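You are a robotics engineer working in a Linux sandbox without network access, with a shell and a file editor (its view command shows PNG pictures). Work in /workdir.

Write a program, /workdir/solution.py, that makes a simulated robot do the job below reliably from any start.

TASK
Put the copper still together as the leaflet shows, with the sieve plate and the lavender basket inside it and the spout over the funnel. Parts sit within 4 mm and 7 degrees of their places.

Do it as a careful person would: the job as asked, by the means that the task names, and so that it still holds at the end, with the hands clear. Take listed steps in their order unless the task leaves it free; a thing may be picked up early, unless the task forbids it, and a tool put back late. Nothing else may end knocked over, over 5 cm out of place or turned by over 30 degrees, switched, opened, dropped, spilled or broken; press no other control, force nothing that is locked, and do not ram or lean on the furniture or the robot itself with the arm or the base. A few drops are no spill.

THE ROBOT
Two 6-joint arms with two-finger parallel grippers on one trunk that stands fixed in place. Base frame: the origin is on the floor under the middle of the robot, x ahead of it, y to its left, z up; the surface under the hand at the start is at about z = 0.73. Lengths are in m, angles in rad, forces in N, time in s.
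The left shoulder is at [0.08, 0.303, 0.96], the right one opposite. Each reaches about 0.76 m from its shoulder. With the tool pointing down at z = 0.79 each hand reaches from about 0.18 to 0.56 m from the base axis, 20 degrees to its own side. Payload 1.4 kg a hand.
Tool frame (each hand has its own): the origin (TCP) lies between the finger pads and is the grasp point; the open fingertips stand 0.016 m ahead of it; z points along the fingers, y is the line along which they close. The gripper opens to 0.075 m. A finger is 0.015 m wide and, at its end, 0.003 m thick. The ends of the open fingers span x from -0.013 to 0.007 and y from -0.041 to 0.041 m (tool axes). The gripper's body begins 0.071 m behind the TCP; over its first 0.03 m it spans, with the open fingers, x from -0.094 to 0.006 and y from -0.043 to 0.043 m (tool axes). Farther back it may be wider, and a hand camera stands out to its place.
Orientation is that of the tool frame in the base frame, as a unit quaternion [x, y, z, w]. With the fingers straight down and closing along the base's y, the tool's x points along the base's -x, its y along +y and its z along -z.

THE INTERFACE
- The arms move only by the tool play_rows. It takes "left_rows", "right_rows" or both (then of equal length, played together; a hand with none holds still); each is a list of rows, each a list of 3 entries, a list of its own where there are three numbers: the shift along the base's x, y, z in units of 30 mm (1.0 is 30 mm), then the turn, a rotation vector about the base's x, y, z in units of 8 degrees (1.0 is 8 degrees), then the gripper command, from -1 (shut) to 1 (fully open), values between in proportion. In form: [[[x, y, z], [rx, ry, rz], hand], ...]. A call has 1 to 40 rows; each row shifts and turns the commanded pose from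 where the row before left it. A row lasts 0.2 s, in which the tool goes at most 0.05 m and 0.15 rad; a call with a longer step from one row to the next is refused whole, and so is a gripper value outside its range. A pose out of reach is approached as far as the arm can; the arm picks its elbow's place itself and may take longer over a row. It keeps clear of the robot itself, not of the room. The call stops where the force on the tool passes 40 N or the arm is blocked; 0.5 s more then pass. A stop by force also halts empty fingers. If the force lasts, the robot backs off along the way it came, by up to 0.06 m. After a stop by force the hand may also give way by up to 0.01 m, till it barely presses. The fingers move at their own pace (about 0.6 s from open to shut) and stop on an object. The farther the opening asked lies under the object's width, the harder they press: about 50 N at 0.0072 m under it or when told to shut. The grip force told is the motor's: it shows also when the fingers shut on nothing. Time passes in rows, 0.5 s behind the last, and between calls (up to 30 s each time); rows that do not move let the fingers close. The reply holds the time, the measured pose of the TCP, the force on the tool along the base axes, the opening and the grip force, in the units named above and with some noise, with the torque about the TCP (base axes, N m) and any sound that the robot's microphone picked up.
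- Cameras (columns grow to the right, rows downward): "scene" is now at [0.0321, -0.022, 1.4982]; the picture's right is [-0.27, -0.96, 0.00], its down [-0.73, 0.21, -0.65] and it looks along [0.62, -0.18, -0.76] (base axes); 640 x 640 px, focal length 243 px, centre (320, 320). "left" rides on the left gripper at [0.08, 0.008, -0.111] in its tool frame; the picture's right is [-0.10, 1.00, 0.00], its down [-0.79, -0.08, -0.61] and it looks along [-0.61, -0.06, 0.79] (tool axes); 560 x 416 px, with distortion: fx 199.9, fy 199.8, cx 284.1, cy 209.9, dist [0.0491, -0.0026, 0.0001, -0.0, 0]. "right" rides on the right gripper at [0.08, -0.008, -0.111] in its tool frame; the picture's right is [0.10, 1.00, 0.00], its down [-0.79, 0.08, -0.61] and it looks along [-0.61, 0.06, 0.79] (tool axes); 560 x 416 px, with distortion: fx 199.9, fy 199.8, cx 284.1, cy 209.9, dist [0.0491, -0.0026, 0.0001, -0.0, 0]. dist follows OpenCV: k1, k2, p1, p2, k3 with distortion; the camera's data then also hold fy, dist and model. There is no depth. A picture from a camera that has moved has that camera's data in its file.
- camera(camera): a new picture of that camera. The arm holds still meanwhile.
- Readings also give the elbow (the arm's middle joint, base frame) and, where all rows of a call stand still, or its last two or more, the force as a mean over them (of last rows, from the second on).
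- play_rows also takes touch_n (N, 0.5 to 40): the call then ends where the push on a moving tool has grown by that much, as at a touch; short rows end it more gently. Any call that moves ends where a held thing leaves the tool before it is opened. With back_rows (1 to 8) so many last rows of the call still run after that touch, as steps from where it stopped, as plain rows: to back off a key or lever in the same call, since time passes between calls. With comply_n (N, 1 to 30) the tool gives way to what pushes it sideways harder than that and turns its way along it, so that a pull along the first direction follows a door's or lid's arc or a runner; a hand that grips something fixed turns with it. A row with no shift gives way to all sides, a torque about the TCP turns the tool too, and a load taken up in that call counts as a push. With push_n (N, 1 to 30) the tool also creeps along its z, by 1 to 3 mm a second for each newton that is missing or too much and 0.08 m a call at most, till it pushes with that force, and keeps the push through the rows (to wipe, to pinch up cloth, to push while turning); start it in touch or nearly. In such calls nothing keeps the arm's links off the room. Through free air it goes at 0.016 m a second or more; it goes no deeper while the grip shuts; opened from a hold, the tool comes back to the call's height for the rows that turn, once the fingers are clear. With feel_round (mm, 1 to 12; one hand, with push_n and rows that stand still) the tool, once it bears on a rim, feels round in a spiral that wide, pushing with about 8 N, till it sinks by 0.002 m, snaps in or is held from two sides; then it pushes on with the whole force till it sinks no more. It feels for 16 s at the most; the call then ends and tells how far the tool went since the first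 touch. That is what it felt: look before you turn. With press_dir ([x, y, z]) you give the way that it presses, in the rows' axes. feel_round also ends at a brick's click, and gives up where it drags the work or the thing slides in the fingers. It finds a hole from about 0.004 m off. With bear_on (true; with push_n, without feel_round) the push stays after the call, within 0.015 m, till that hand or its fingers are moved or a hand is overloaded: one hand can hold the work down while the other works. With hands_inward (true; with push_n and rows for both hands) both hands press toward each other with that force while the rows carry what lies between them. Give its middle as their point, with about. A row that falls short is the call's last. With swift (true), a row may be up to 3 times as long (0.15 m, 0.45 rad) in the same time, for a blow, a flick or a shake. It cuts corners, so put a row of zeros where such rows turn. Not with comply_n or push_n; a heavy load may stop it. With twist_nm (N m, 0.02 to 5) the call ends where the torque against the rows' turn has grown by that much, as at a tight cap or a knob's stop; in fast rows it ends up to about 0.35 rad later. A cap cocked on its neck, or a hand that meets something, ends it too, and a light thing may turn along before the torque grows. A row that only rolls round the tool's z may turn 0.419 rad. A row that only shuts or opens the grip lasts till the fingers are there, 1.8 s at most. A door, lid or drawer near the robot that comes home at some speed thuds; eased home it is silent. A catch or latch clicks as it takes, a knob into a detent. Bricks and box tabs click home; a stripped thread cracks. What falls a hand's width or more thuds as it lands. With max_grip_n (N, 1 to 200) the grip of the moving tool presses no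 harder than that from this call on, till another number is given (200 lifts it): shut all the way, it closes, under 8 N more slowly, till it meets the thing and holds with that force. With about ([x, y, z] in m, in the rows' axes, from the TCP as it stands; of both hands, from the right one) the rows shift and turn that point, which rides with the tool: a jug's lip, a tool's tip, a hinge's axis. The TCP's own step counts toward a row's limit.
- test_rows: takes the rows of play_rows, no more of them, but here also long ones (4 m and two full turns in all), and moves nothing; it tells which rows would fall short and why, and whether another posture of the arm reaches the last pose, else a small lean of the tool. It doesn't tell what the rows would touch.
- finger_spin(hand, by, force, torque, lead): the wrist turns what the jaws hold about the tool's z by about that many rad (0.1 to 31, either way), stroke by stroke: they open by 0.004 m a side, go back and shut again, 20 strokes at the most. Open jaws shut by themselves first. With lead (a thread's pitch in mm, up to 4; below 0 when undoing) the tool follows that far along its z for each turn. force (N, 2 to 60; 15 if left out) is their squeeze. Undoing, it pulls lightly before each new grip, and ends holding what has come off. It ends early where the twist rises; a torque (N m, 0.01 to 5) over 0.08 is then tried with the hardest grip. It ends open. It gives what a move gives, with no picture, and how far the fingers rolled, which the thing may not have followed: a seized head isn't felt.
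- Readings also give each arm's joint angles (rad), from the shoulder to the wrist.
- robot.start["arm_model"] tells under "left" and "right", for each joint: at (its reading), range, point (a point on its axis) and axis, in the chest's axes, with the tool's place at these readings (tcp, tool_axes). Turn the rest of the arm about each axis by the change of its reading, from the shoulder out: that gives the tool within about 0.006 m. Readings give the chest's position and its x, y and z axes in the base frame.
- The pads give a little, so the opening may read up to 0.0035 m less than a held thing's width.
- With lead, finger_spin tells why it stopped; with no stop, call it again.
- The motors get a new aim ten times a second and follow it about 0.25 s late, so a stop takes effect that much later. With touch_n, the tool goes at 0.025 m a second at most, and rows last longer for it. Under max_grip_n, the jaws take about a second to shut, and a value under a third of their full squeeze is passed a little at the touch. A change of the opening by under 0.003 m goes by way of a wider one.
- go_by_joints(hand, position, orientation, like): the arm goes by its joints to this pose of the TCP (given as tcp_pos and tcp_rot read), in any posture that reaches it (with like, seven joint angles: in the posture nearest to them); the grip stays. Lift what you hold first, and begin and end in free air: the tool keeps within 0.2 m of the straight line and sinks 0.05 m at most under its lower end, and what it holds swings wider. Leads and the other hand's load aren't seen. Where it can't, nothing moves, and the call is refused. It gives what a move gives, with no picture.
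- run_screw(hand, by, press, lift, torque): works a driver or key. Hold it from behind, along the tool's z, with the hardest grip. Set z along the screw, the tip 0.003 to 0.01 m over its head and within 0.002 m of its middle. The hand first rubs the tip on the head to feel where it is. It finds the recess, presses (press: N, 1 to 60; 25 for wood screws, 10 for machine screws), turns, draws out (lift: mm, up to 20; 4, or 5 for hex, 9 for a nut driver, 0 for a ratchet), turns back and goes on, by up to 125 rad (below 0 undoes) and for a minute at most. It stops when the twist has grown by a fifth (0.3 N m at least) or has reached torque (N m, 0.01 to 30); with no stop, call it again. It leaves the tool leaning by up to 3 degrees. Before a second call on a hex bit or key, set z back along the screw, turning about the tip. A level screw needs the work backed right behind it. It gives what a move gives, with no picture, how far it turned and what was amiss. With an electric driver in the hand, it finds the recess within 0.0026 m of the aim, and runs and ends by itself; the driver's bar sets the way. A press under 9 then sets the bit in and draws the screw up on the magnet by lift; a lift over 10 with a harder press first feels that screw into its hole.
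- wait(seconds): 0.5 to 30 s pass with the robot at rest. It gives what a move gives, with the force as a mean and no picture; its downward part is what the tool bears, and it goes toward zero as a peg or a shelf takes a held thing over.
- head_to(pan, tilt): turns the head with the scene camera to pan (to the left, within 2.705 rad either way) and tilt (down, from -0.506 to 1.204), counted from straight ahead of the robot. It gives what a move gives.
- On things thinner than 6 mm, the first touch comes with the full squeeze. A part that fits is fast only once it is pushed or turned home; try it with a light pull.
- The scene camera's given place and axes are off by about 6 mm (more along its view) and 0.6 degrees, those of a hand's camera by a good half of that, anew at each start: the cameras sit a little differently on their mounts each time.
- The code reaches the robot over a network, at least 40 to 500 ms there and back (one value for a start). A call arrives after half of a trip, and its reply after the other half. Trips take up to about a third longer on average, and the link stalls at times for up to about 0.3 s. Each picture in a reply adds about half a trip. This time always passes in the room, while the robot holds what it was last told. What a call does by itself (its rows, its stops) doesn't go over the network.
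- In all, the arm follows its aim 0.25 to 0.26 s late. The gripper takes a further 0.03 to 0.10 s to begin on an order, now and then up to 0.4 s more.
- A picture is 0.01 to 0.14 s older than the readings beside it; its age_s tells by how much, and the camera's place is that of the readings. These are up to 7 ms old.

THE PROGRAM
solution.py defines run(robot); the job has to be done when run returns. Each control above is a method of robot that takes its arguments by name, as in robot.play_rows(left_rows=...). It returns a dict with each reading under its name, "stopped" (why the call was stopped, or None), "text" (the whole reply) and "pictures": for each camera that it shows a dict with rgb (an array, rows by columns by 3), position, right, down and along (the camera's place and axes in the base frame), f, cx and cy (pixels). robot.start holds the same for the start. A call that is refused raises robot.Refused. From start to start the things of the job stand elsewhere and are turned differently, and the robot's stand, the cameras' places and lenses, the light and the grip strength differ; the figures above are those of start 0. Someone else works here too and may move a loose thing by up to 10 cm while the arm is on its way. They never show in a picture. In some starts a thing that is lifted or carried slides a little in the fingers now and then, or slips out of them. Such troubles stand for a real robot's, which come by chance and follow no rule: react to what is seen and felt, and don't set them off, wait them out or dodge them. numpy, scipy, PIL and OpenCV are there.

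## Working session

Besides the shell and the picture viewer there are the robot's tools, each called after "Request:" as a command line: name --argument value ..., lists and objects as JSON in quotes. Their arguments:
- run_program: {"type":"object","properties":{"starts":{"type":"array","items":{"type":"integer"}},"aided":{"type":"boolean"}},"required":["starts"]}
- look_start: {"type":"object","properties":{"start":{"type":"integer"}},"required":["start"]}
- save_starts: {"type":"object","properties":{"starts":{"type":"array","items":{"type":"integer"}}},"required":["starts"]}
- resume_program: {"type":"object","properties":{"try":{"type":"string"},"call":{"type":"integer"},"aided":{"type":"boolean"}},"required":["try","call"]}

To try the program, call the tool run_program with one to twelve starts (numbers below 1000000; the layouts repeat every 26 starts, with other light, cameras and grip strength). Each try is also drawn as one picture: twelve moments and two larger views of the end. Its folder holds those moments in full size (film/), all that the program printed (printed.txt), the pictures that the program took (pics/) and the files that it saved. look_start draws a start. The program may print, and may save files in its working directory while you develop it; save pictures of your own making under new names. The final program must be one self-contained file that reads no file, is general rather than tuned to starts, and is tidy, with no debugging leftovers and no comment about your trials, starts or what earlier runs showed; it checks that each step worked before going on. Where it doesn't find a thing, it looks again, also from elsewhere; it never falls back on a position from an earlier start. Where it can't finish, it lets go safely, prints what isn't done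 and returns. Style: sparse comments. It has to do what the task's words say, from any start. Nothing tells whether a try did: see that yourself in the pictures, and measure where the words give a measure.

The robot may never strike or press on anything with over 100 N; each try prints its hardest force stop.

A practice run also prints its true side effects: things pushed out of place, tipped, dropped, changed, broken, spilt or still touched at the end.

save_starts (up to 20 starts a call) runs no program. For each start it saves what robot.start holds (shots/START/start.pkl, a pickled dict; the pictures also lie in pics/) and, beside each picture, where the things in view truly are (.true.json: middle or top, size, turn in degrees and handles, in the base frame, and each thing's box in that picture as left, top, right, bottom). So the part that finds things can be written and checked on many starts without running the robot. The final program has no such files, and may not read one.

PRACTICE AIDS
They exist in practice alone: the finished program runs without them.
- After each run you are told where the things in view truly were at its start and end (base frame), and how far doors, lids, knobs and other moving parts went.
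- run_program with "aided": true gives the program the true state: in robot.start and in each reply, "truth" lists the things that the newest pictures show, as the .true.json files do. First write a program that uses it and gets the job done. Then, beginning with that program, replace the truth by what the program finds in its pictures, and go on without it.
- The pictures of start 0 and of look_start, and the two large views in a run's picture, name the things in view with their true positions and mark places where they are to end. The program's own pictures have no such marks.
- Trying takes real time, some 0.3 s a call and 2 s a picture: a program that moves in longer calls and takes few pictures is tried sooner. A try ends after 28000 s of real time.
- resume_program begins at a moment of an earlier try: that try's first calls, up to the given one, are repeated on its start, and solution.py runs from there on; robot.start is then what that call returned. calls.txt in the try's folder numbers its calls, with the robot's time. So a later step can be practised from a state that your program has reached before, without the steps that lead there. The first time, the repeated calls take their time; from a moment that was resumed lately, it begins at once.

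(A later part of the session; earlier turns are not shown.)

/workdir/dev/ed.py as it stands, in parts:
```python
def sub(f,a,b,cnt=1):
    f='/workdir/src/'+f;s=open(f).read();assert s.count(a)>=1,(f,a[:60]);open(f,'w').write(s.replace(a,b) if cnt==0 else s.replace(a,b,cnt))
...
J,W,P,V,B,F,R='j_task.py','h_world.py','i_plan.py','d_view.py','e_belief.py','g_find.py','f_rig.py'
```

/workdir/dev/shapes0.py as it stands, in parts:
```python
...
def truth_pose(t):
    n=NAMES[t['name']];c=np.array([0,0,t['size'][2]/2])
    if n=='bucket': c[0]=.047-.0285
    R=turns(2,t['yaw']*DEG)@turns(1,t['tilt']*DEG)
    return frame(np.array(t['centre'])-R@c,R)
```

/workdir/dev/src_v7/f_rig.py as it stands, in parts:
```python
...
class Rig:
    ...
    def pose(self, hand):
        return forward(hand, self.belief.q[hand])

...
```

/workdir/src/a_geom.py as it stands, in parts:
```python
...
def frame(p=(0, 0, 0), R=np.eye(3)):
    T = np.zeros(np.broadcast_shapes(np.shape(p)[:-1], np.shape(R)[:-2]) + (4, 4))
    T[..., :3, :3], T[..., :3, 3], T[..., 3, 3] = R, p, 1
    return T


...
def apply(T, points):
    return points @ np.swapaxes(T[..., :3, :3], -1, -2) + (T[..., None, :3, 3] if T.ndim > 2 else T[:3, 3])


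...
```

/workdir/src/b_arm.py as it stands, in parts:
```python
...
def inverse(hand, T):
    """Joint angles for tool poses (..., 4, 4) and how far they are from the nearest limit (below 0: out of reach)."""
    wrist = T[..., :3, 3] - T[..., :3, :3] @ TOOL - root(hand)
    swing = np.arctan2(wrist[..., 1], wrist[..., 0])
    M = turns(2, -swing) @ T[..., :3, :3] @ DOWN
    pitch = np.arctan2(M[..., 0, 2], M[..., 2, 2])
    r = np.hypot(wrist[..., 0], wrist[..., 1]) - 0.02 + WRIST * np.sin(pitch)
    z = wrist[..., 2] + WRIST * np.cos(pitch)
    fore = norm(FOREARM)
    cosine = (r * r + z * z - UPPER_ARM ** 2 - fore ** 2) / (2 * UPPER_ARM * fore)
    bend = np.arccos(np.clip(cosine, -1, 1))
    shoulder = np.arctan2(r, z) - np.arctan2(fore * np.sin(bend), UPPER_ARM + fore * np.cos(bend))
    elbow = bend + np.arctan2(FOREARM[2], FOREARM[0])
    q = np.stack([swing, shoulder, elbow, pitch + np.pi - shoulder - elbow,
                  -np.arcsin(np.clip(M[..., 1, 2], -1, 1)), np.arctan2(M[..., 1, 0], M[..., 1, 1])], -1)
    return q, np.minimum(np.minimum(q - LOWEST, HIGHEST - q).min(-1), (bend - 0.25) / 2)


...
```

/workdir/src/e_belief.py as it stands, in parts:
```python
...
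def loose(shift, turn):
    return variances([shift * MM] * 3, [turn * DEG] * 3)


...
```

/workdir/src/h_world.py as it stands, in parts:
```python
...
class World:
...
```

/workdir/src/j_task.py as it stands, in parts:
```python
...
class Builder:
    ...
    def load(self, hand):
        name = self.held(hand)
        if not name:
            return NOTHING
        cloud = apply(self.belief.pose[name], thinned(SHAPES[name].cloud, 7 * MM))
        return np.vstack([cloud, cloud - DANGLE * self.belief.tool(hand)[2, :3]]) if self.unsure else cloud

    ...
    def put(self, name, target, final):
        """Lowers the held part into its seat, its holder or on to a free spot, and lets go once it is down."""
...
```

```bash
cd /workdir; cat src/c_shapes.py; cat src/i_plan.py
```

```text
# ---------------------------------------------------------------- the kit (mm)

class Part:
    """A shape, where it belongs on its parent, how many ways round it fits (0: any) and where to pinch it."""

    def __init__(self, parent, seat, ways, grips, *pieces):
        self.parent, self.seat, self.ways, self.grips = parent, np.array(seat) * MM, ways, grips
        self.shape = Shape(*pieces)


SWAN_PATH = [(-52.2, 0, 72.4), (-35.9, 0, 81.8), (-18.5, 0, 84.9), (3.3, 0, 81.6), (22.7, 0, 71.8), (41.1, 0, 55),
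             (53.5, 0, 38.5), (59.3, 0, 25.7), (60, 0, 15)]
# A grip is a stretch of an axis and the width round it. The parts are listed in the leaflet's order.
PARTS = {
    'flask': Part('base', (97, 0, 10), 0, [(2, 27.5, 34), (38, 48, 17)],
                  Lathe([(0, 0, BLUE), (15.8, 0), (17, 1.3), (17, 27.7), (8.5, 38), (8.5, 48), (0, 48)])),
    'pillar': Part('base', (35, 0, 4), 4, [(35, 78, 18)], box((-9, 9), (-9, 9), (0, 78), PINE)),
    'burner': Part('base', (-85, 0, 16), 0, [(1, 17.5, 30)],
                   Lathe([(0, 0, BRASS), (14, 0), (15, 1), (15, 17.5), (12, 20.7), (7, 22), (7, 26), (2.8, 26, WHITE),
                          (2.8, 31), (0, 31)])),
    'funnel': Part('flask', (0, 0, 36), 0, [(21.6, 30, 34)],
                   Lathe([(2.5, 0, WHITE), (4.3, 0), (4.3, 9.4), (17, 21.6), (17, 30), (15.2, 30), (15.2, 23),
                          (2.5, 10.9), (2.5, 0.01)])),
    'stove': Part('base', (-85, 0, 16), 0, [(26, 48, 58)],
                  Lathe([(26.5, 0, BLACK), (29, 0), (29, 48), (26.5, 48), (26.5, 0.01)])),
    'bucket': Part('pillar', (0, 0, 68), 1, [(32, 69, 56.6)],
                   Lathe([(0, 10, COPPER), (28.3, 10), (28.3, 68.7), (27.5, 70), (26.2, 70), (25.8, 68), (25.8, 12.5),
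                          (0, 12.5)], vague=[6]),
                   box((-19, 19), (-19, 19), (0, 10), BRASS),
                   Tube([(28, 0, 20), (59.5, 0, 19), (62, 0, 16.5), (62, 0, 9)], 3, BRASS)),
    'boiler': Part('stove', (0, 0, 42), 0, [(56, 70, 42)],
                   Lathe([(0, 0, COPPER), (23.7, 0), (24.6, 1.9), (29.5, 5.6), (34.3, 13.1), (36.3, 24.1),
                          (36.6, 26.7, BRASS), (37.3, 28), (36.6, 29.3, COPPER), (34.8, 41.4), (27.4, 50.8), (21, 56),
                          (21, 70), (18.6, 70), (18.6, 56), (0, 56)], vague=[13, 14])),
    'coil': Part('bucket', (0, 0, 12.5), 0, [(65, 78, 18), (20, 42, 48)],
                 Lathe([(0, 0, COPPER), (23.6, 0), (24.9, 1.2), (24.9, 3), (24, 4), (24, 42), (18, 42), (18, 3),
                        (4.3, 3), (4.3, 65), (9, 65), (9, 78), (6.6, 78), (5.2, 75), (5.2, 68), (0, 68)],
                       vague=[4, 5, 6, 7, 8])),
    'sieve': Part('boiler', (0, 0, 53.5), 0, [(16.4, 26, 12)],
                  Lathe([(0, 0, STEEL), (17, 0), (17, 2), (2.4, 2, BRASS), (2.4, 16.4), (6, 16.4), (6, 25.5), (5, 26.5),
                         (0, 26.5)])),
    'column': Part('boiler', (0, 0, 62), 0, [(22, 52, 42)],
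                   Lathe([(13, 0, COPPER), (16.8, 0), (16.8, 8), (21, 8), (21, 43.5, BRASS), (21.6, 45), (21.6, 47.3),
                          (21, 48.7, COPPER), (21, 52), (18.6, 52), (18.6, 25), (13, 25), (13, 0.01)], vague=[10, 11])),
    'basket': Part('column', (0, 0, 24), 0, [(28, 37.5, 12), (1, 16, 34.4)],
                   Lathe([(0, 0, ANY), (16, 0), (17.2, 1.1), (17.2, 16), (15.8, 15.8, PURPLE), (2.4, 15.2, ANY),
                          (2.4, 28, BRASS), (6, 28), (6, 37), (5, 38), (0, 38)], vague=[5])),
    'helmet': Part('column', (0, 0, 44), 0, [(46, 56, 18)],
                   Lathe([(0, 0, COPPER), (16.8, 0), (16.8, 8), (21, 8), (25.1, 12), (27.8, 19.7), (26.6, 28.1),
                          (20.3, 36.1), (11.8, 41.6), (9, 45.7), (9, 56), (6.6, 56), (5.2, 53), (5.2, 46), (0, 46)])),
    'swan': Part('helmet', (60, 0, -9), 1, [((-60, 0, 76), (-60, 0, 91), 18), ((-20, 0, 85), (0, 0, 82.3), 8.8)],
                 Lathe([(0, 56, BRASS), (2.6, 56), (4, 59), (4, 65), (9, 65), (9, 91), (4.2, 91), (4.2, 77.5),
                        (0, 77.5)], at=(-60, 0, 0), vague=[7]),
                 Lathe([(0, 0, BRASS), (2.6, 0), (4, 3), (4, 9), (8, 9), (8, 17), (0, 17)], at=(60, 0, 0)),
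                 Tube(SWAN_PATH, 4.2, COPPER)),
    'thermometer': Part('swan', (-60, 0, 77.5), 0, [(21, 31, 26)],
                        Lathe([(0, 0, STEEL), (2.9, 0), (2.9, 21), (13, 21), (13, 31), (12.2, 31, WHITE), (0, 31)])),
}
MAKESHIFT_GRIPS = {
    'pillar': [(0, 35, 18)], 'funnel': [(0, 9.4, 8.6)], 'stove': [(0, 26, 58)], 'bucket': [(10, 32, 56.6)],
    'boiler': [(0, 4, 54)], 'coil': [(0, 20, 48.5)], 'sieve': [(-1, 3, 34)], 'column': [(0, 8, 33.6), (8, 22, 42)],
    'helmet': [(0, 8, 33.6), (18, 26, 55)], 'thermometer': [(2, 19, 5.8)],
    'swan': [((60, 0, 9), (60, 0, 17), 16), ((-60, 0, 65), (-60, 0, 76), 18)]
            + [(SWAN_PATH[k], SWAN_PATH[k + 1], 8.8) for k in (1, 3, 4, 5)],
}
SHAPES = {name: part.shape for name, part in PARTS.items()} | {
    'base': Shape(box((-145, 145), (-60, 60), (0, 16), WALNUT),
                  Lathe([(16.3, 16, BRASS), (25.3, 16), (25.3, 20), (23.7, 22), (16.3, 22), (16.3, 16.01)],
                        at=(-85, 0, 0)),
                  Mark(circle(97, 0, 18), 16, WALNUT, WALNUT), Mark(rectangle(35, 0, 9.6, 9.6), 16, WALNUT, WALNUT),
                  Mark(rectangle(0, -47, 45, 6.5), 16, WHITE, WALNUT)),
    'boiler board': Shape(box((-100, 100), (-145, 145), (0, 12), PINE)),
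    'cooler board': Shape(box((-100, 100), (-145, 145), (0, 16), PINE),
                          Lathe([(0, 16, PINE), (9, 16), (9, 72), (0, 72)], at=(-60, 112, 0))),
    'leaflet': Shape(Hull([(x, y, z) for x in (-210, 210) for y, z in ((-96, 0), (-92, 0), (44, 264), (40, 265))], ANY),
                     step=4 * MM),
    'table': Shape(Hull([(x, y, z) for x, y in rectangle(0, 0, 350, 530) for z in (0, -0.1)], GREY), step=0.05),
}
SWAN_SIDES = [aligning(unit(np.array([-0.075, side, -0.1])), Z) for side in (1, -1)]
TUB = Shape(PARTS['bucket'].shape.pieces[0])


# ---------------------------------------------------------------- the gripper (mm, tool axes)

def finger(side):
    sections = [(15, -2.6, 6.6, -0.3, 2.6), (-12, -26, 6.9, -0.2, 6.9), (-30.2, -42.3, 7.8, 1.2, 13.3),
                (-48, -65.7, 8, 2.7, 20.5), (-55, -88.5, 8.1, 2.6, 22.6), (-67, -89, 8.5, 3.5, 22)]
    hulls = [Hull([(x, side * y, s[0]) for s in pair for x in s[1:3] for y in s[3:]], BLACK, crease=-2)
             for pair in zip(sections, sections[1:])]
    for hull in hulls:
        z = hull.corners[hull.ends, 2]
        real = (z[:, 0] != z[:, 1]) | (z[:, 0] > 0)
        hull.ends, hull.faces = hull.ends[real], hull.faces[real]
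    return Shape(*hulls)


FINGERS = {side: finger(side) for side in (1, -1)}
PALM = Shape(box((-94, 8), (-60, 60), (-84, -67), BLACK), box((-94, 8), (-46, 46), (-101, -84), BLACK),
             box((-60, -20), (-40, 40), (-70, -60), BLACK),
             Lathe([(0, -200, BLACK), (32, -200), (32, -101), (0, -101)], at=(-44, 0, 0)), step=6 * MM)
CAMERAS = {hand: Shape(Hull(apply(mount, box((-14, 14), (-14, 14), (-27, -1), BLACK).corners) / MM, BLACK),
                       Tube([(-15, 0, -118), apply(mount, -0.015 * Z) / MM], 8, BLACK), step=6 * MM)
           for hand, mount in MOUNT.items()}
LIMB_RADIUS = 0.047
PLATFORM = Shape(box((-170, 168), (-445, 445), (810, 842), BLACK), step=0.05)


def limbs(hand, q):
    """Centres of the spheres that cover an arm from its upper arm to its wrist."""
    points, axes, _ = chain(hand, q)
    shoulder, elbow, pitch, wrist = (points[..., k, :] for k in (1, 2, 3, 4))
    return np.stack([shoulder + t * (elbow - shoulder) for t in (0.6, 0.8)]
                    + [elbow + t * (pitch - elbow) for t in np.linspace(0, 1, 6)]
                    + [wrist, wrist + 0.04 * axes[..., 4, :]], -2)


# ---------------------------------------------------------------- obstacles and paths

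CELL, RINGS = 2 * MM, (0, 1, 2, 3, 5, 8, 12, 18, 24, 28, 32, 36)
NOTHING, EFFORT = np.zeros((0, 3)), np.array([1, 1, 0.8, 0.5, 0.5, 0.3])
PARK = {hand: np.array([0.1 * side, -0.45, 2.05, 1.3, 0, 0]) for hand, side in HANDS.items()}


class Terrain:
    """A height map of points and slabs. What is clear of it is also clear all the way up."""

    def __init__(self, points, slabs=(), floor=TABLE):
        corners = np.vstack([points[:, :2]] + [outline for outline, _ in slabs])
        self.low, self.floor = corners.min(0) - 0.08, floor
        self.size = ((corners.max(0) + 0.08 - self.low) / CELL).astype(int)
        heights = np.full(self.size, floor, np.float32)
        np.maximum.at(heights.ravel(), self.cells(points), points[:, 2])
        heights = cv2.morphologyEx(heights, cv2.MORPH_CLOSE, np.ones((3, 3)))
        for outline, top in slabs:
            cells = ((outline - self.low) / CELL).astype(np.int32)[:, ::-1]
            inside = cv2.fillConvexPoly(np.zeros(self.size, np.uint8), cells, 1)
            heights[(inside > 0) & (heights < top)] = top
        self.layers = np.empty((len(RINGS), heights.size), np.float32)
        for k in range(RINGS[-1] + 1):
            if k in RINGS:
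                self.layers[RINGS.index(k)] = heights.ravel()
            kernel = cv2.getStructuringElement(cv2.MORPH_RECT if k % 2 else cv2.MORPH_CROSS, (3, 3))
            heights = cv2.dilate(heights, kernel)

    def cells(self, points):
        x, y = (((points[..., k] - self.low[k]) / CELL).astype(np.int32).clip(0, self.size[k] - 1) for k in (0, 1))
        return x * self.size[1] + y

    def room(self, points, rings=len(RINGS)):
        """At least so far are these points from everything."""
        cells, z = self.cells(points), points[..., 2].astype(np.float32)
        room = np.minimum(z - self.layers[0, cells], RINGS[rings - 1] * CELL)
        for k in range(1, rings):
            room = np.minimum(room, np.maximum(z - self.layers[k, cells], RINGS[k - 1] * CELL))
        (_, _, under), (front, side, top) = PLATFORM.cloud.min(0), PLATFORM.cloud.max(0)
        beside = np.maximum(points[..., 0] - front, abs(points[..., 1]) - side)
        beyond = np.maximum(beside, np.maximum(z - top, under - z))
        return np.minimum(room, beyond)

    def lift(self, points, ring):
        """How far these points must rise to be above all that lies within a ring's reach of them."""
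        return max((self.layers[ring, self.cells(points)] - points[:, 2]).max(), 0)


@functools.cache
def probes(hand, *widths):
    """Points on a gripper that opens to these widths, with the room that each must keep."""
    cloud = FINGERS[1].cloud
    corners = FINGERS[1].pieces[0].corners
    tip = np.vstack([corners, *np.linspace(corners[1:4:2], corners[5::2], 9)[1:-1],
                     thinned(cloud[cloud[:, 2] > -0.012], 9 * MM)])
    shank = np.vstack([p.corners for p in FINGERS[1].pieces[1:]] + [thinned(cloud[cloud[:, 2] < -0.012], 0.016)])
    finger_points = np.vstack([tip + Y * w / 2 for w in widths] + [np.unique(shank, axis=0) + Y * max(widths) / 2])
    body = np.vstack([PALM.cloud[PALM.cloud[:, 2] > -0.15], CAMERAS[hand].cloud])
    points = np.vstack([finger_points, finger_points * (1, -1, 1), thinned(body, 0.024), PALM.pieces[0].corners,
                        CAMERAS[hand].pieces[0].corners])
    return points, np.interp(-points[:, 2], (-0.005, 0.03, 0.07), (1.5 * MM, 4 * MM, 8 * MM))


def bulk(hand, q):
    """Centres of spheres that cover a gripper roughly."""
    return apply(forward(hand, q), np.array([[0, 0, -0.01], [0.05, 0, -0.11], [-0.01, 0, -0.08], [-0.07, 0, -0.08]]))


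class Arm:
    """An arm where it is believed to be mounted, for planning in true joint angles."""

    def __init__(self, hand, stand):
        self.hand, self.stand = hand, stand

    def tool(self, q):
        return self.stand @ forward(self.hand, q)

    def joints(self, T):
        return inverse(self.hand, inv(self.stand) @ T)

    def link_room(self, terrain, q):
        """Room between the links and the terrain, the arm's own shoulder and the other arm, which is parked."""
        hand, idle = self.hand, other(self.hand)
        points, gripper, links = chain(hand, q)[0], bulk(hand, q), limbs(hand, q)
        own = segment_distance(gripper, points[..., :2, :] - [0.1 * Z, 0 * Z], points[..., 1:3, :]).min((-1, -2)) - 0.1
        parked = np.vstack([bulk(idle, PARK[idle]), limbs(idle, PARK[idle])[::2]])
        apart = norm(np.concatenate([gripper, links[..., -3:, :]], -2)[..., None, :] - parked, axis=-1).min((-1, -2))
        ahead = dot(points[..., 4, :] - root(hand), turns(2, q[..., 0])[..., 0]) - 0.08
        return np.min([terrain.room(apply(self.stand, links)).min(-1) - LIMB_RADIUS, own, apart - 0.14, ahead], 0)

    def room(self, terrain, q, width, load=NOTHING):
        """Room round the whole arm. `load` holds points in the tool's frame."""
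        points, keep = probes(self.hand, round(width, 3))
        points, keep = np.vstack([points, load]), np.r_[keep, np.full(len(load), 2 * MM)]
        return np.minimum((terrain.room(apply(self.tool(q), points), 8) - keep).min(-1), self.link_room(terrain, q))

    def hover(self, terrain, T, width, load=NOTHING):
        """The lowest pose straight above this one from which the arm can travel."""
        poses = shifted(T, np.outer(np.arange(0.02, 0.125, 0.005), Z))
        q, margin = self.joints(poses)
        room = np.minimum(self.room(terrain, q, width, load), 0.018)
        worse = (margin < 0.04) | ((room < 0) & (np.maximum.accumulate(room) > 0))
        return poses[np.where(np.cumsum(worse), -1, room).argmax()]

    def route(self, terrain, start, goal, width, load=NOTHING, wanted=0.014):
        """Joint positions that lead to the goal with room to spare, or None."""
        ends = np.array([start, goal])
        tools, at_ends = self.tool(ends), np.minimum(self.room(terrain, ends, width, load), wanted) - 2.5 * MM

        def clear(a, b):
            q = np.linspace(a, b, int(abs(b - a).max() / 0.025) + 2)
            away = norm(self.tool(q)[:, None, :3, 3] - tools[:, :3, 3], axis=2)
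            return (self.room(terrain, q, width, load) >= np.minimum(wanted, (at_ends + 0.15 * away).min(1))).all()

        if clear(start, goal):
            return [goal]
        rng = np.random.default_rng(0)
        shifts = np.vstack([np.outer([0.03, 0.06, 0.1, 0.15], Z), rng.normal(size=(100, 3)) * 0.05 + 0.04 * Z])
        between = rng.dirichlet((1, 1, 0.5), 500) @ [start, goal, PARK[self.hand]]
        between += rng.normal(size=(500, 6)) * (0.2, 0.3, 0.3, 0.3, 0.2, 0.3) - (0, 0.15, 0.1, 0, 0, 0)
        nodes = np.vstack([self.joints(shifted(tools[:, None], shifts))[0].reshape(-1, 6), between, PARK[self.hand]])
        nodes = nodes[(nodes > LOWEST + 0.1).all(1) & (nodes < HIGHEST - 0.1).all(1) & (nodes[:, 2] > 0.65)]
        nodes = np.vstack([ends, nodes[self.room(terrain, nodes, width, load) > wanted + 2 * MM]])
        lengths, checked = norm((nodes[:, None] - nodes) * EFFORT, axis=2) + 0.15, set()
        for _ in range(400):
            path, before = [0], dijkstra(lengths, indices=1, return_predecessors=True)[1]
            if before[0] < 0:
                break
            while path[-1] != 1:
                path.append(before[path[-1]])
            legs = set(zip(path, path[1:]))
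            blocked = [leg for leg in legs - checked if not clear(*nodes[list(leg)])]
            if not blocked:
                return nodes[path[1:]]
            checked |= legs
            for a, b in blocked:
                lengths[a, b] = lengths[b, a] = 0
        if wanted > 0.01 and terrain.floor == TABLE:
            return self.route(terrain, start, goal, width, load, wanted / 2)
        return None


# ---------------------------------------------------------------- grasps and relays

AROUND = 24
ROOMY, TIGHT = 0.018, 0.0105  # how much wider than a part the fingers come down
LET_GO = 2 / 3  # the share of that by which they open again
TOPPLY = ('funnel', 'thermometer', 'pillar')
Carry = collections.namedtuple('Carry', 'cost hand grasp axis width spare target final')


class Grasps:
    """Tool poses in a part's frame, one row of them round the grip's axis for each place, depth and lean."""

    def __init__(self, name, makeshift):
        self.name, self.ways = name, PARTS[name].ways or AROUND
        depths = np.array([1, 5.5, 10] + [11.8] * makeshift) * MM
        grips = [(grip, 0) for grip in PARTS[name].grips]
        grips += [(grip, 3) for grip in MAKESHIFT_GRIPS.get(name, []) if makeshift]
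        rows = [row for grip, penalty in grips for row in self.rows(*grip, depths, penalty)]
        self.poses, self.cost, self.width, self.axis = map(np.array, zip(*rows))

    def rows(self, a, b, width, depths, penalty):
        a, b = (end * MM * Z if np.isscalar(end) else np.array(end) * MM for end in (a, b))
        axis, length, width = frame(a, aligning(Z, unit(b - a))), norm(b - a), width * MM
        cloud, around = thinned(SHAPES[self.name].cloud, 4 * MM), np.arange(AROUND) * 2 * np.pi / AROUND
        sites = [length / 2] if length < 0.012 else np.linspace(4 * MM, length - 4 * MM, int(length / 0.015) + 2)
        for site, depth, lean in itertools.product(sites, depths, np.arange(-130, 131, 10) * DEG):
            poses = axis @ frame(site * Z, pointing(around, lean)) @ frame(-depth * Z)
            x, _, z = apply(inv(poses[0]), np.linspace(a, b, 30)).T
            contact = length * ((z < 0.0135) & (z > -0.015) & (x < 0.005) & (x > 0.867 * z - 0.0135)).mean()
            near = cloud[norm(cloud - poses[0, :3, 3], axis=1) < 0.07]
            near = apply(inv(poses if self.ways == 1 else poses[:1]), near)
            near[..., 1] = abs(near[..., 1]) - width / 2
            pinched = np.min([p.distance(near).min(-1) for p in FINGERS[1].pieces[:2]], 0) < -1.2 * MM
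            cost = np.where(pinched, np.inf, np.zeros(AROUND))
            cost += penalty + 2.5 * max(1 - contact / 0.014, 0) + 3 * (depth > 0.011)
            if self.ways == 4:
                cost += np.where(np.arange(AROUND) % 6, np.inf, 60 * site)
            if contact > 3.5 * MM and np.isfinite(cost).any():
                yield poses, cost, width, np.array([a, b])

    def room(self, terrain, hand, tools, rows, widths):
        room = np.zeros(len(tools))
        for width in set(self.width[rows]):
            points, keep = probes(hand, *(min(width + w, OPEN) for w in widths))
            these = np.flatnonzero(self.width[rows] == width)
            for some in np.array_split(these, len(these) // 400 + 1):
                room[some] = (terrain.room(apply(tools[some], points), 6) - keep).min(1, initial=1)
        return room

    def own_cost(self, R, spare):
        """What each grasp costs wherever the part rests in this rotation, the fingers coming straight down."""
        cloud, tools = apply(frame(X, R), SHAPES[self.name].cloud), frame(X, R) @ self.poses
        lean = np.arccos(-tools[..., 2, 2].clip(-1, 1))
        cost = self.cost + (lean / (45 * DEG)) ** 2 + (tools[..., 2, 1] / 0.4) ** 2
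        if R[2, 2] > 0.99:
            overhead = tools[..., 2, :3] @ unit(MOUNT['right'][:3, 3] * (1, 0, 1))
            cost += np.interp(overhead, np.cos([32 * DEG, 10 * DEG]), (0, 4))
        cost[(lean > 95 * DEG) | (abs(tools[..., 2, 1]) > 0.65)] = np.inf
        if not PARTS[self.name].ways and R[2, 2] > 0.9999:
            row = np.flatnonzero(np.isfinite(cost[:, 0]))
            which, picks = row, tools[row, 0]
        else:
            which = np.nonzero(np.isfinite(cost))
            row, picks = which[0], tools[which]
        extra = tightness(self.room(Terrain(cloud, floor=-1), 'right', picks, row, [spare]) + 1.5 * MM)
        cost[which] += extra[:, None] if which is row else extra
        return cost

    def costs(self, arms, terrain, T, own, spare, rise):
        """The cost of every grasp for each arm with the part at T: (arms, rows, around)."""
        costs = np.full((len(arms), *own.shape), np.inf, np.float32)
        row, column = np.nonzero(np.isfinite(own))
        tools = T @ self.poses[row, column]
        for k, arm in enumerate(arms):
            q, margin = arm.joints(np.array([tools, shifted(tools, rise * Z)]))
            margin = margin.min(0)
            good = np.flatnonzero(margin > (0.07 if spare > TIGHT else 0.035))
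            room = self.room(terrain, arm.hand, tools[good], row[good], [0, spare])
            if T[0, 3] < 0.38:
                low, high = (self.room(terrain, arm.hand, shifted(tools[good], up * Z), row[good], [spare])
                             for up in (0.015, 0.04))
                room = np.minimum(room, np.minimum(low, np.maximum(high, -MM)))
            room = np.minimum(room, arm.link_room(terrain, q[:, good]).min(0) / 2)
            which = row[good], column[good]
            costs[k][which] = own[which] + tightness(room) + strain(q[0, good], margin[good])
        return costs

    def folded(self, costs):
        """The least cost among grasps that the part's symmetry makes alike."""
        return costs.reshape(2, -1, self.ways, AROUND // self.ways).min(2)


def strain(q, margin):
    return 3 * np.exp(-margin / 0.15) + 0.15 * dot(q[:, 4:], q[:, 4:])


def tightness(room):
    return np.where(room > -1.2 * MM, 4 * np.exp(-np.maximum(room, -0.01) / (2.5 * MM)) + 8 * (room < 0), np.inf)


grasps_of = functools.lru_cache(3)(Grasps)


def standing(name, R, spot):
    """The pose of a part in this rotation with its middle over a spot and its lowest point on it."""
    shape = SHAPES[name]
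    return frame(spot - np.r_[(R @ shape.centre)[:2], (np.vstack(shape.hulls) @ R[2]).min()], R)


def plan_transfer(grasps, T, goal, arms, terrain, stopovers, spare, whim):
    """The next carry that brings a part nearer to its goal, if need be by way of one or two stopovers."""
    name = grasps.name
    own = functools.cache(lambda up, spare: grasps.own_cost(aligning(unit(np.array(up)), Z), spare))

    def costs(pose, spare, rise=0.03):
        return grasps.costs(arms, terrain, pose, own(tuple(pose[2, :3].round(2)), spare), spare, rise)

    def step(target, put, cost, final):
        k, row, fold = np.unravel_index((first + grasps.folded(put)).argmin(), first.shape)
        a, b = (fold + c[k, row, fold::first.shape[2]].argmin() * first.shape[2] for c in (take, put))
        target = target @ flat(0, 0, 0, (b - a) * 2 * np.pi / AROUND)
        grasp = T @ grasps.poses[row, a]
        return Carry(cost, arms[k].hand, grasp, grasps.axis[row], grasps.width[row], spare, target, final)

    take = costs(T, spare)
    take += whim * np.random.default_rng(whim).random(take.shape[:2])[..., None]
    first = grasps.folded(take)
    best, last, stops = (np.inf,), np.zeros_like(first), []
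    if goal is not None:
        put = costs(goal, LET_GO * spare, terrain.lift(apply(goal, SHAPES[name].cloud), 3) + 0.02)
        last = grasps.folded(put)
        best = step(goal, put, (first + last).min(), True)
    for batch in stopovers if np.isfinite(first).any() and np.isfinite(last).any() and best[0] > 13 else ():
        for release, rest in batch:
            put = costs(release, spare)
            again = put if rest is release else costs(rest, spare)
            penalty = (6 if name in TOPPLY else 3) + 2 * (rest is not release)
            stops.append((release, put, grasps.folded(put).ravel() + penalty, grasps.folded(again).ravel()))
        if stops:
            puts, takes = (np.array([stop[k] for stop in stops]) for k in (2, 3))
            onward = (takes + last.ravel()).min(1) if goal is not None else np.zeros(len(stops))
            onward = np.minimum(onward, (takes + (puts + onward[:, None]).min(0)).min(1))
            total = (first.ravel() + puts).min(1) + onward
            if total.min() < best[0]:
                best = step(*stops[total.argmin()][:2], total.min(), False)
        if best[0] < 24:
            break
    return best if np.isfinite(best[0]) else None


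@functools.cache
def rolling(name):
    """For each whole degree of tilt, the tilt at which a part comes to rest on level ground."""
    shape, rest = TUB if name == 'bucket' else SHAPES[name], np.arange(181)
    heights = ((shape.cloud.mean(0) - np.vstack(shape.hulls)) @ turns(1, rest * DEG)[:, 2].T).max(0)
    downhill = np.array([min(rest[max(k - 6, 0):k + 7], key=heights.__getitem__) for k in rest])
    for _ in range(40):
        rest = downhill[rest]
    return rest


def rest_tilts(name):
    return sorted(set(rolling(name)) - {0})


def toppled(name, T):
    """Where a part comes to rest that is let go of at this pose on level ground."""
    shape, tilt = SHAPES[name], tilt_of(T)
    fall = rot(unit(cross(Z, T[:3, 2])) * (rolling(name)[round(tilt / DEG)] * DEG - tilt))
    if name == 'swan':
        fall = aligning(T[:3, :3] @ SWAN_SIDES[int(T[2, 1] < 0)][2], Z)
    return standing(name, fall @ T[:3, :3], np.r_[apply(T, shape.centre)[:2], apply(T, shape.cloud)[:, 2].min()])


def relay_attitudes(name, T):
    """Groups of ways to put a part down for a while: its rotation at release and at rest, and how many yaws to try."""
    fallen = toppled(name, T)
    as_it_is = [(T[:3, :3], fallen[:3, :3], 8)] * int(norm(difference(fallen, T)[3:]) > 5 * DEG)
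    if name == 'swan':
        return [[(R, R, 12) for R in SWAN_SIDES], as_it_is]
    upright, rests, ways = np.eye(3), [tilt for tilt in rest_tilts(name) if tilt < 170], PARTS[name].ways
    rolls = spins(4)[1:] if ways == 1 else [upright]
    lying = [turns(1, tilt * DEG) @ R for tilt in rests for R in rolls]
    if ways == 1 and abs(tilt_of(T) - np.pi / 2) < 0.1:
        lying = [T[:3, :3]]
    falls = [(rest + 0.55 * (np.flatnonzero(rolling(name) == rest)[-1] - rest), rest) for rest in [0] + rests]
    falling = [(turns(1, release * DEG) @ R, turns(1, rest * DEG) @ R, 6) for release, rest in falls for R in rolls
               if rest + 10 < release < tilt_of(T) / DEG]
    return [[(upright, upright, {0: 1, 4: 5, 1: 8}[ways])], [(R, R, 8) for R in lying], falling + as_it_is]
```

```bash
cd /workdir/dev; cat t_plan.py mkworlds.py stub.py; ls worlds | wc -l; cat z.py t_sw6.py dg.py
```

```text
from core import *
import sys,time,pickle
def world(s,upto=None):
    W=World();W.belief,W.cloth=pickle.load(open('/workdir/dev/worlds/%d.pkl'%s,'rb'))
    for n in PARTS:
        if n==upto or not upto: break
        W.belief.pose[n]=W.goal(n);W.seated.add(n)
    return W
def chain_(W,n,verbose=True,limit=4):
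    B=W.belief;out='';q=dict(PARK)
    for k in range(limit):
        t=time.time();ter=W.terrain([n]);T=B.pose[n];p=W.plan(n,True);m=n
        if not p:
            m=W.crowder(n)
            if m: p=W.plan(m,False,T[:3,3]);T=B.pose[m];ter=W.terrain([m])
        if not p: return out+' %s NONE %.0fs'%(n,time.time()-t)
        c,h,g,ax,w,spare,U,final=p;g=inv(T)@g
        if not PARTS[m].ways:
            a=np.arctan2(-g[0,1],g[1,1]);U=U@flat(0,0,0,-wrap(a,2*np.pi/AROUND))
        A=W.arm(h);full=W.terrain();o=min(w+spare,OPEN);ld=apply(inv(g),thinned(SHAPES[m].cloud,.008))
        a,a2,b=[A.joints(x)[0] for x in (A.hover(full,T@g,o),A.hover(ter,T@g,w,ld),A.hover(ter,U@g,w,ld))]
        r1=A.route(full,q[h],a,o);r2=A.route(ter,a2,b,w,ld);q[h]=b;q[other(h)]=PARK[other(h)]
        if verbose or not final or c>12 or r1 is None or r2 is None or spare<ROOMY: out+=' %s w%.0f %s%s c%.0f%s l%.0f,%.0f%s %.0fs;'%(m[:4],w*1e3,h[0],'' if final else '>t%.0f'%(tilt_of(U)/DEG),c,'T'*(spare<ROOMY),180-tilt_of(T@g)/DEG,180-tilt_of(U@g)/DEG,' NOROUTE'*(r1 is None or r2 is None),time.time()-t)
        B.pose[m]=U if final or (m=='swan' and tilt_of(U)<.2) else toppled(m,U)
        if final: return out
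    return out+' LOOP'
if __name__=='__main__':
  only=[a for a in sys.argv[1:] if a in PARTS]
  for s in [int(a) for a in sys.argv[1:] if a not in PARTS]:
    W=world(s);out='%2d'%s
    for n in PARTS:
        if not only or n in only: out+=chain_(W,n,bool(only))
        W.belief.pose[n]=W.goal(n);W.seated.add(n)
    print(out,flush=True)
from t_small0 import *
for s in range(int(sys.argv[1]),26,2):
    V,tr,W,G=load(s);W.belief=B=pickle.load(open(rundir(s)+'/stage2.pkl','rb'))[0];B.last_seen={}
    W.find_cloth([Clues(v) for v in V]);pickle.dump((B,W.cloth),open('/workdir/dev/worlds/%d.pkl'%s,'wb'));print(s,[n for n in PARTS if n not in B.pose],flush=True)
import sys,os; os.environ['OMP_NUM_THREADS']=os.environ['OPENBLAS_NUM_THREADS']='1'; sys.path.insert(0,'/workdir/dev')
from spy import *
def run(robot): go(robot)
26
"""zoomed raw+overlay crops of recorded views: z.py run name n1 n2 ..."""
from spy import *
from t_mount import stream
from show import *
import sys,glob,json
def views(run,ns=None):
    d='/workdir/runs/'+run;L=[l[0] for l in stream(d+'/log.pkl')];P=sorted((f for f in glob.glob(d+'/pics/*.png') if '/000_' not in f),key=lambda f:int(f.split('/')[-1].split('_')[0]))
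    for r in stream(d+'/rec.pkl'):
        if ns is not None and r['n'] not in ns: continue
        f=P[L[:r['n']].count('camera')-1];pic=dict(r['pic']);pic['rgb']=cv2.imread(f)[...,::-1]
        v=View(r['cam'],pic);v.pose,v.width,v.q,v.white=r['pose'],r['width'],r['q'],r['white']
        v.fixed=[(f"{h}:{s}" if h==v.name else ':',sh,r['tools'][h]@frame(Y*s*v.width[h]/2)) for h in HANDS for s,sh in FINGERS.items()]+[(':',PALM,r['tools'][h]) for h in HANDS]
        v.blockers=[(n,SHAPES[n],T) for n,T in r['things'].items()]+v.fixed
        yield r,v
if __name__=='__main__':
    ims=[];name=sys.argv[2];rad=float(sys.argv[3])*MM
    for r,v in views(sys.argv[1],[int(a) for a in sys.argv[4:]]):
        c=apply(r['things'][name],SHAPES[name].centre*(1,1,.6));p=v.project(c)[0];k=rad*v.f[0]/((c-v.pose[:3,3])@v.pose[:3,2])
        for dots in (0,1):
            im=draw(v,300/(2*k),(p[0]-k,p[1]-k,p[0]+k+1,p[1]+k+1),dots=dots)[:300,:300][::-1,::-1].copy();cv2.putText(im,'%d %s'%(r['n'],r['tag']),(3,15),0,.5,(0,255,255),1);ims.append(im)
    sheet('/workdir/pics/a.png',ims,4)
from t_sw3 import *
path=np.array(SWAN_PATH,float)
for it in range(3):
    sh=mk(4.2,8,17,9,path);n=len(path);d=np.gradient(path,axis=0);nrm=unit(np.c_[-d[:,2],0*d[:,0],d[:,0]])
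    H=np.eye(n+1)*2;b=np.zeros(n+1);st=[]
    for k,(VS,T) in enumerate(sets):
        U,s,w=fit(sh,T,loose(5,10),VS);U,s,w=fit(sh,U,loose(3,10),VS);sets[k]=(VS,U);parts=[]
        for v in VS:
            o=Outline(v,sh,U)
            if not len(o): continue
            o.search(3);sure,miss=o.match(np.zeros(len(o)),1.0);tag=o.rows[:,14];m=tag>=200
            kk=(tag[m]-200).astype(int);t=tag[m]-200-kk;pull=o.jacobian[m,:3]@U[:3,:3]*MM
            A=np.zeros((m.sum(),n+1));i=np.arange(m.sum())
            A[i,kk]=(1-t)*dot(pull,nrm[kk]);A[i,kk+1]=t*dot(pull,nrm[kk+1]);A[:,n]=dot(pull,o.rows[m,6:9])
            H+=A.T*sure[m]@A;b+=A.T*sure[m]@miss[m]
            best=np.abs(o.found).argmin(1);parts.append(np.c_[tag//100,o.weight,sure,o.trust[np.arange(len(o)),best],np.abs(o.found).min(1)])
        P=np.vstack(parts);st.append('%.2f '%s+' '.join('[%d %.2f tr%.2f d%.1f]'%(P[P[:,0]==j,1].sum(),P[P[:,0]==j,2].sum()/P[P[:,0]==j,1].sum(),np.median(P[P[:,0]==j,3]),np.median(P[P[:,0]==j,4])) for j in range(3)))
    x=np.linalg.solve(H,b);print('\n'.join(st),'\n',x.round(2));path=path+1.5*x[:n,None]*nrm
print(path.round(1).tolist())
import sys,re,glob
for d in sorted(glob.glob('/workdir/runs/%s'%sys.argv[1]),key=lambda d:int(d.split('start')[1])):
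    L=open(d+'/notes.txt').read().split('\n');out=[];mis=[]
    for l in L:
        m=re.search(r'fault ([\d.]+)',l);g=re.search(r'gap (-?[\d.]+)',l);s=re.search(r'slide\? ([\d.]+) -> ([\d.]+)',l)
        if m and float(m[1])<3: mis.append(l.split()[1][:3]+m[1].lstrip('0'))
        if 'DROP' in l or 'LOST' in l or 'SETBACK' in l or 'found' in l or 'relay' in l or 'FINAL' in l or (g and not -3<float(g[1])<3.3) or (s and float(s[2])>float(s[1])+.02):
            if g: l=l[:l.index(' of ')].replace('pressed ','')+'/'+l.split(' of ')[1].split()[0]
            out.append(re.sub(r' +',' ',re.sub(r'np.float64\(([\d.]{4})\d*\)',r'\1',re.sub(r' F-?\d.*','',l.replace('base     SETBACK','!')))).strip()[:210 if 'FINAL' in l else 100])
    n=int(sys.argv[2]) if sys.argv[2:] else 25
    print('==',d.split('/')[-1],' '.join(mis));print('  '+' ; '.join(out[:n]+[o for o in out[n:] if 'FINAL' in o]))
```

```bash
cd /workdir/dev; export OMP_NUM_THREADS=1 OPENBLAS_NUM_THREADS=1; python - <<'E'
from ed import *
sub('b_arm.py',"(bend - 0.25) / 2","(bend - 0.4) / 2")
s=open('t_plan.py').read()
s=s.replace("""W=World();W.belief,W.cloth=pickle.load(open('/workdir/dev/worlds/%d.pkl'%s,'rb'))""","""W=World();old,W.cloth=pickle.load(open('/workdir/dev/worlds/%d.pkl'%s,'rb'));from shapes0 import truth_pose
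    tr=pickle.load(open('/workdir/dev/truths.pkl','rb'))[s]['base'];G=frame((truth_pose(tr)[:3,3]-old.pose['base'][:3,3])*(1,1,0));W.cloth=apply(G,W.cloth)
    for n,T in old.pose.items(): W.belief.put(n,G@T,loose(1,1))""")
open('t_plan.py','w').write(s)
E
(timeout 560 python t_plan.py $(seq 0 2 25) > /tmp/o1.txt 2>&1 & timeout 560 python t_plan.py $(seq 1 2 25) > /tmp/o2.txt 2>&1; wait); cat /tmp/o1.txt /tmp/o2.txt
```

```text
 0
 2
 4
 6 ther w26 r>t0 c15 l0,0 3s;
 8 colu w42 l>t0 c13 l60,60 4s; swan w18 r>t4 c34 l50,48 63s; swan w18 r>t4 c17 l46,46 1s;
10 funn w34 r c23T l30,30 2s;
12 buck w57 r>t89 c17 l31,31 37s; buck w57 r>t0 c10 l40,50 31s;
14 coil w48 r>t91 c10 l0,1 12s;
16
18 burn w30 l>t0 c17 l13,30 4s;
20
22 flas w34 r>t90 c12 l1,0 14s;
24
 1 burn w30 l>t0 c15 l0,0 3s;
 3 flas w34 r>t90 c27T l21,20 49s; burn w30 l>t90 c28 l23,20 43s; burn w30 l>t90 c22 l20,20 9s; burn w30 r c16 l50,40 4s;
 5
 7 burn w30 l>t0 c16 l0,0 3s;
 9 burn w30 l>t29 c19 l25,51 41s;
11 flas w34 r c12 l20,20 1s; coil w48 r>t0 c4 l0,0 9s; funn w34 r c16 l30,30 4s;
13 flas w34 r>t90 c18 l21,20 15s; burn w30 l>t0 c25 l0,0 18s; burn w30 r c18 l20,20 4s; buck w57 r>t89 c11 l22,22 38s;
15 flas w34 r>t90 c16 l6,0 12s;
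17 bask w34 l>t90 c15 l8,20 19s;
19 flas w34 r>t90 c16 l29,30 15s; burn w30 l>t90 c22 l4,10 12s; burn w30 r c15 l50,40 5s;
21
23 flas w34 r>t90 c14 l7,10 12s;
25 buck w57 r>t91 c14 l20,20 37s;
```

```bash
cd /workdir/dev; export OMP_NUM_THREADS=1 OPENBLAS_NUM_THREADS=1; python z.py 026_start10 boiler 55 382 386 395 399; grep -n "class Lathe" -A62 ../src/a_geom.py
```

```text
146:class Lathe:
147-    """A solid of revolution. Profile in mm, from the bottom outwards and up; a third entry changes the colour."""
148-
149-    def __init__(self, profile, at=(0, 0, 0), vague=()):
150-        self.at, self.vague = np.array(at) * MM, list(vague)
151-        self.rz = np.array([p[:2] for p in profile], float) * MM
152-        colours = itertools.accumulate(profile[1:-1], lambda c, p: p[2] if p[2:] else c, initial=profile[0][2])
153-        self.colour = np.array(list(colours))
154-        self.length = norm(np.diff(self.rz, axis=0), axis=1)
155-        self.along = np.diff(self.rz, axis=0) / self.length[:, None]
156-        self.normal = self.along[:, ::-1] * (1, -1)
157-        self.offset = dot(self.normal, self.rz[:-1])
158-
159-    @staticmethod
160-    def swept(rz, phi):
161-        return np.stack([rz[:, 0] * np.cos(phi), rz[:, 0] * np.sin(phi), rz[:, 1]], 1)
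162-
163-    def edges(self, eye, step):
164-        eye = eye - self.at
165-        rho, phi0 = np.hypot(*eye[:2]) + 1e-9, np.arctan2(eye[1], eye[0])
166-        cosine = (self.offset - self.normal[:, 1] * eye[2]) / (self.normal[:, 0] * rho + 1e-12)
167-        k, t = spread(self.length * (abs(cosine) < 1) * (self.length > 0.4 * step), step)
168-        phi = phi0 + np.r_[np.arccos(cosine[k]), -np.arccos(cosine[k])]
169-        k, t = np.tile(k, 2), np.tile(t, 2)
170-        out = self.swept(self.normal[k], phi)
171-        flanks = edge_rows(self.swept(self.rz[k] + self.along[k] * (t * self.length[k])[:, None], phi) + self.at,
172-                           self.swept(self.along[k], phi), out, out, self.colour[k], ANY, k + t)
173-        radii = self.rz[1:-1, 0].copy()
174-        radii[[v - 1 for v in self.vague]] = 0
175-        k, t = spread(2 * np.pi * radii, step)
176-        phi = phi0 + 2 * np.pi * t
177-        point = self.swept(self.rz[k + 1], phi)
178-        n0, n1 = self.swept(self.normal[k], phi), self.swept(self.normal[k + 1], phi)
179-        front0, front1 = dot(n0, eye - point) > 0, dot(n1, eye - point) > 0
180-        c0, c1 = self.colour[k], self.colour[k + 1]
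181-        both = front0 & front1
182-        keep = (both & ((dot(n0, n1) < 0.6) | (c0 != c1))) | (
183-            (front0 != front1) & (dot(self.normal[k], self.along[k + 1]) < 0))
184-        side = np.where(both[:, None], self.swept(self.along[k] + self.along[k + 1], phi), n0 + n1)
185-        rims = edge_rows(point + self.at, np.stack([-np.sin(phi), np.cos(phi), 0 * phi], 1), side, unit(n0 + n1),
186-                         np.where(front0, c0, c1), np.where(both, c1, ANY), k + 1)
187-        return np.vstack([flanks, rims[keep]])
188-
189-    def hides(self, eye, points):
190-        o, d = eye - self.at, points - eye
191-        nr, nz = self.normal.T
192-        c, dz = self.offset - nz * o[2], nz * d[:, 2:]
193-        dd, od, oo = dot(d[:, :2], d[:, :2])[:, None], (d[:, :2] @ o[:2])[:, None], o[:2] @ o[:2]
194-        a, b = nr ** 2 * dd - dz ** 2 + 1e-18, nr ** 2 * od + dz * c
195-        disc = c * c * dd + 2 * c * dz * od + dz * dz * oo - nr ** 2 * (oo * dd - od * od)
196-        root = abs(nr) * np.sqrt(np.maximum(disc, 0))
197-        t = np.array([-b - root, -b + root]) / a
198-        r = np.sqrt(np.maximum(oo + t * (2 * od + t * dd), 0)) - self.rz[:-1, 0]
199-        z = o[2] + t * d[:, 2:] - self.rz[:-1, 1]
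200-        s = r * self.along[:, 0] + z * self.along[:, 1]
201-        return ((t > 0) & (t < 1) & (s >= 0) & (s <= self.length) & (abs(r * nr + z * nz) < 1e-6)).any((0, 2))
202-
203-    def cloud(self, step):
204-        k, t = spread(self.length, step)
205-        rz = np.vstack([self.rz[k] + self.along[k] * (t * self.length[k])[:, None], self.rz[1:-1]])
206-        k, t = spread(2 * np.pi * rz[:, 0], step)
207-        return self.swept(rz[k], 2 * np.pi * t) + self.at
208-
```

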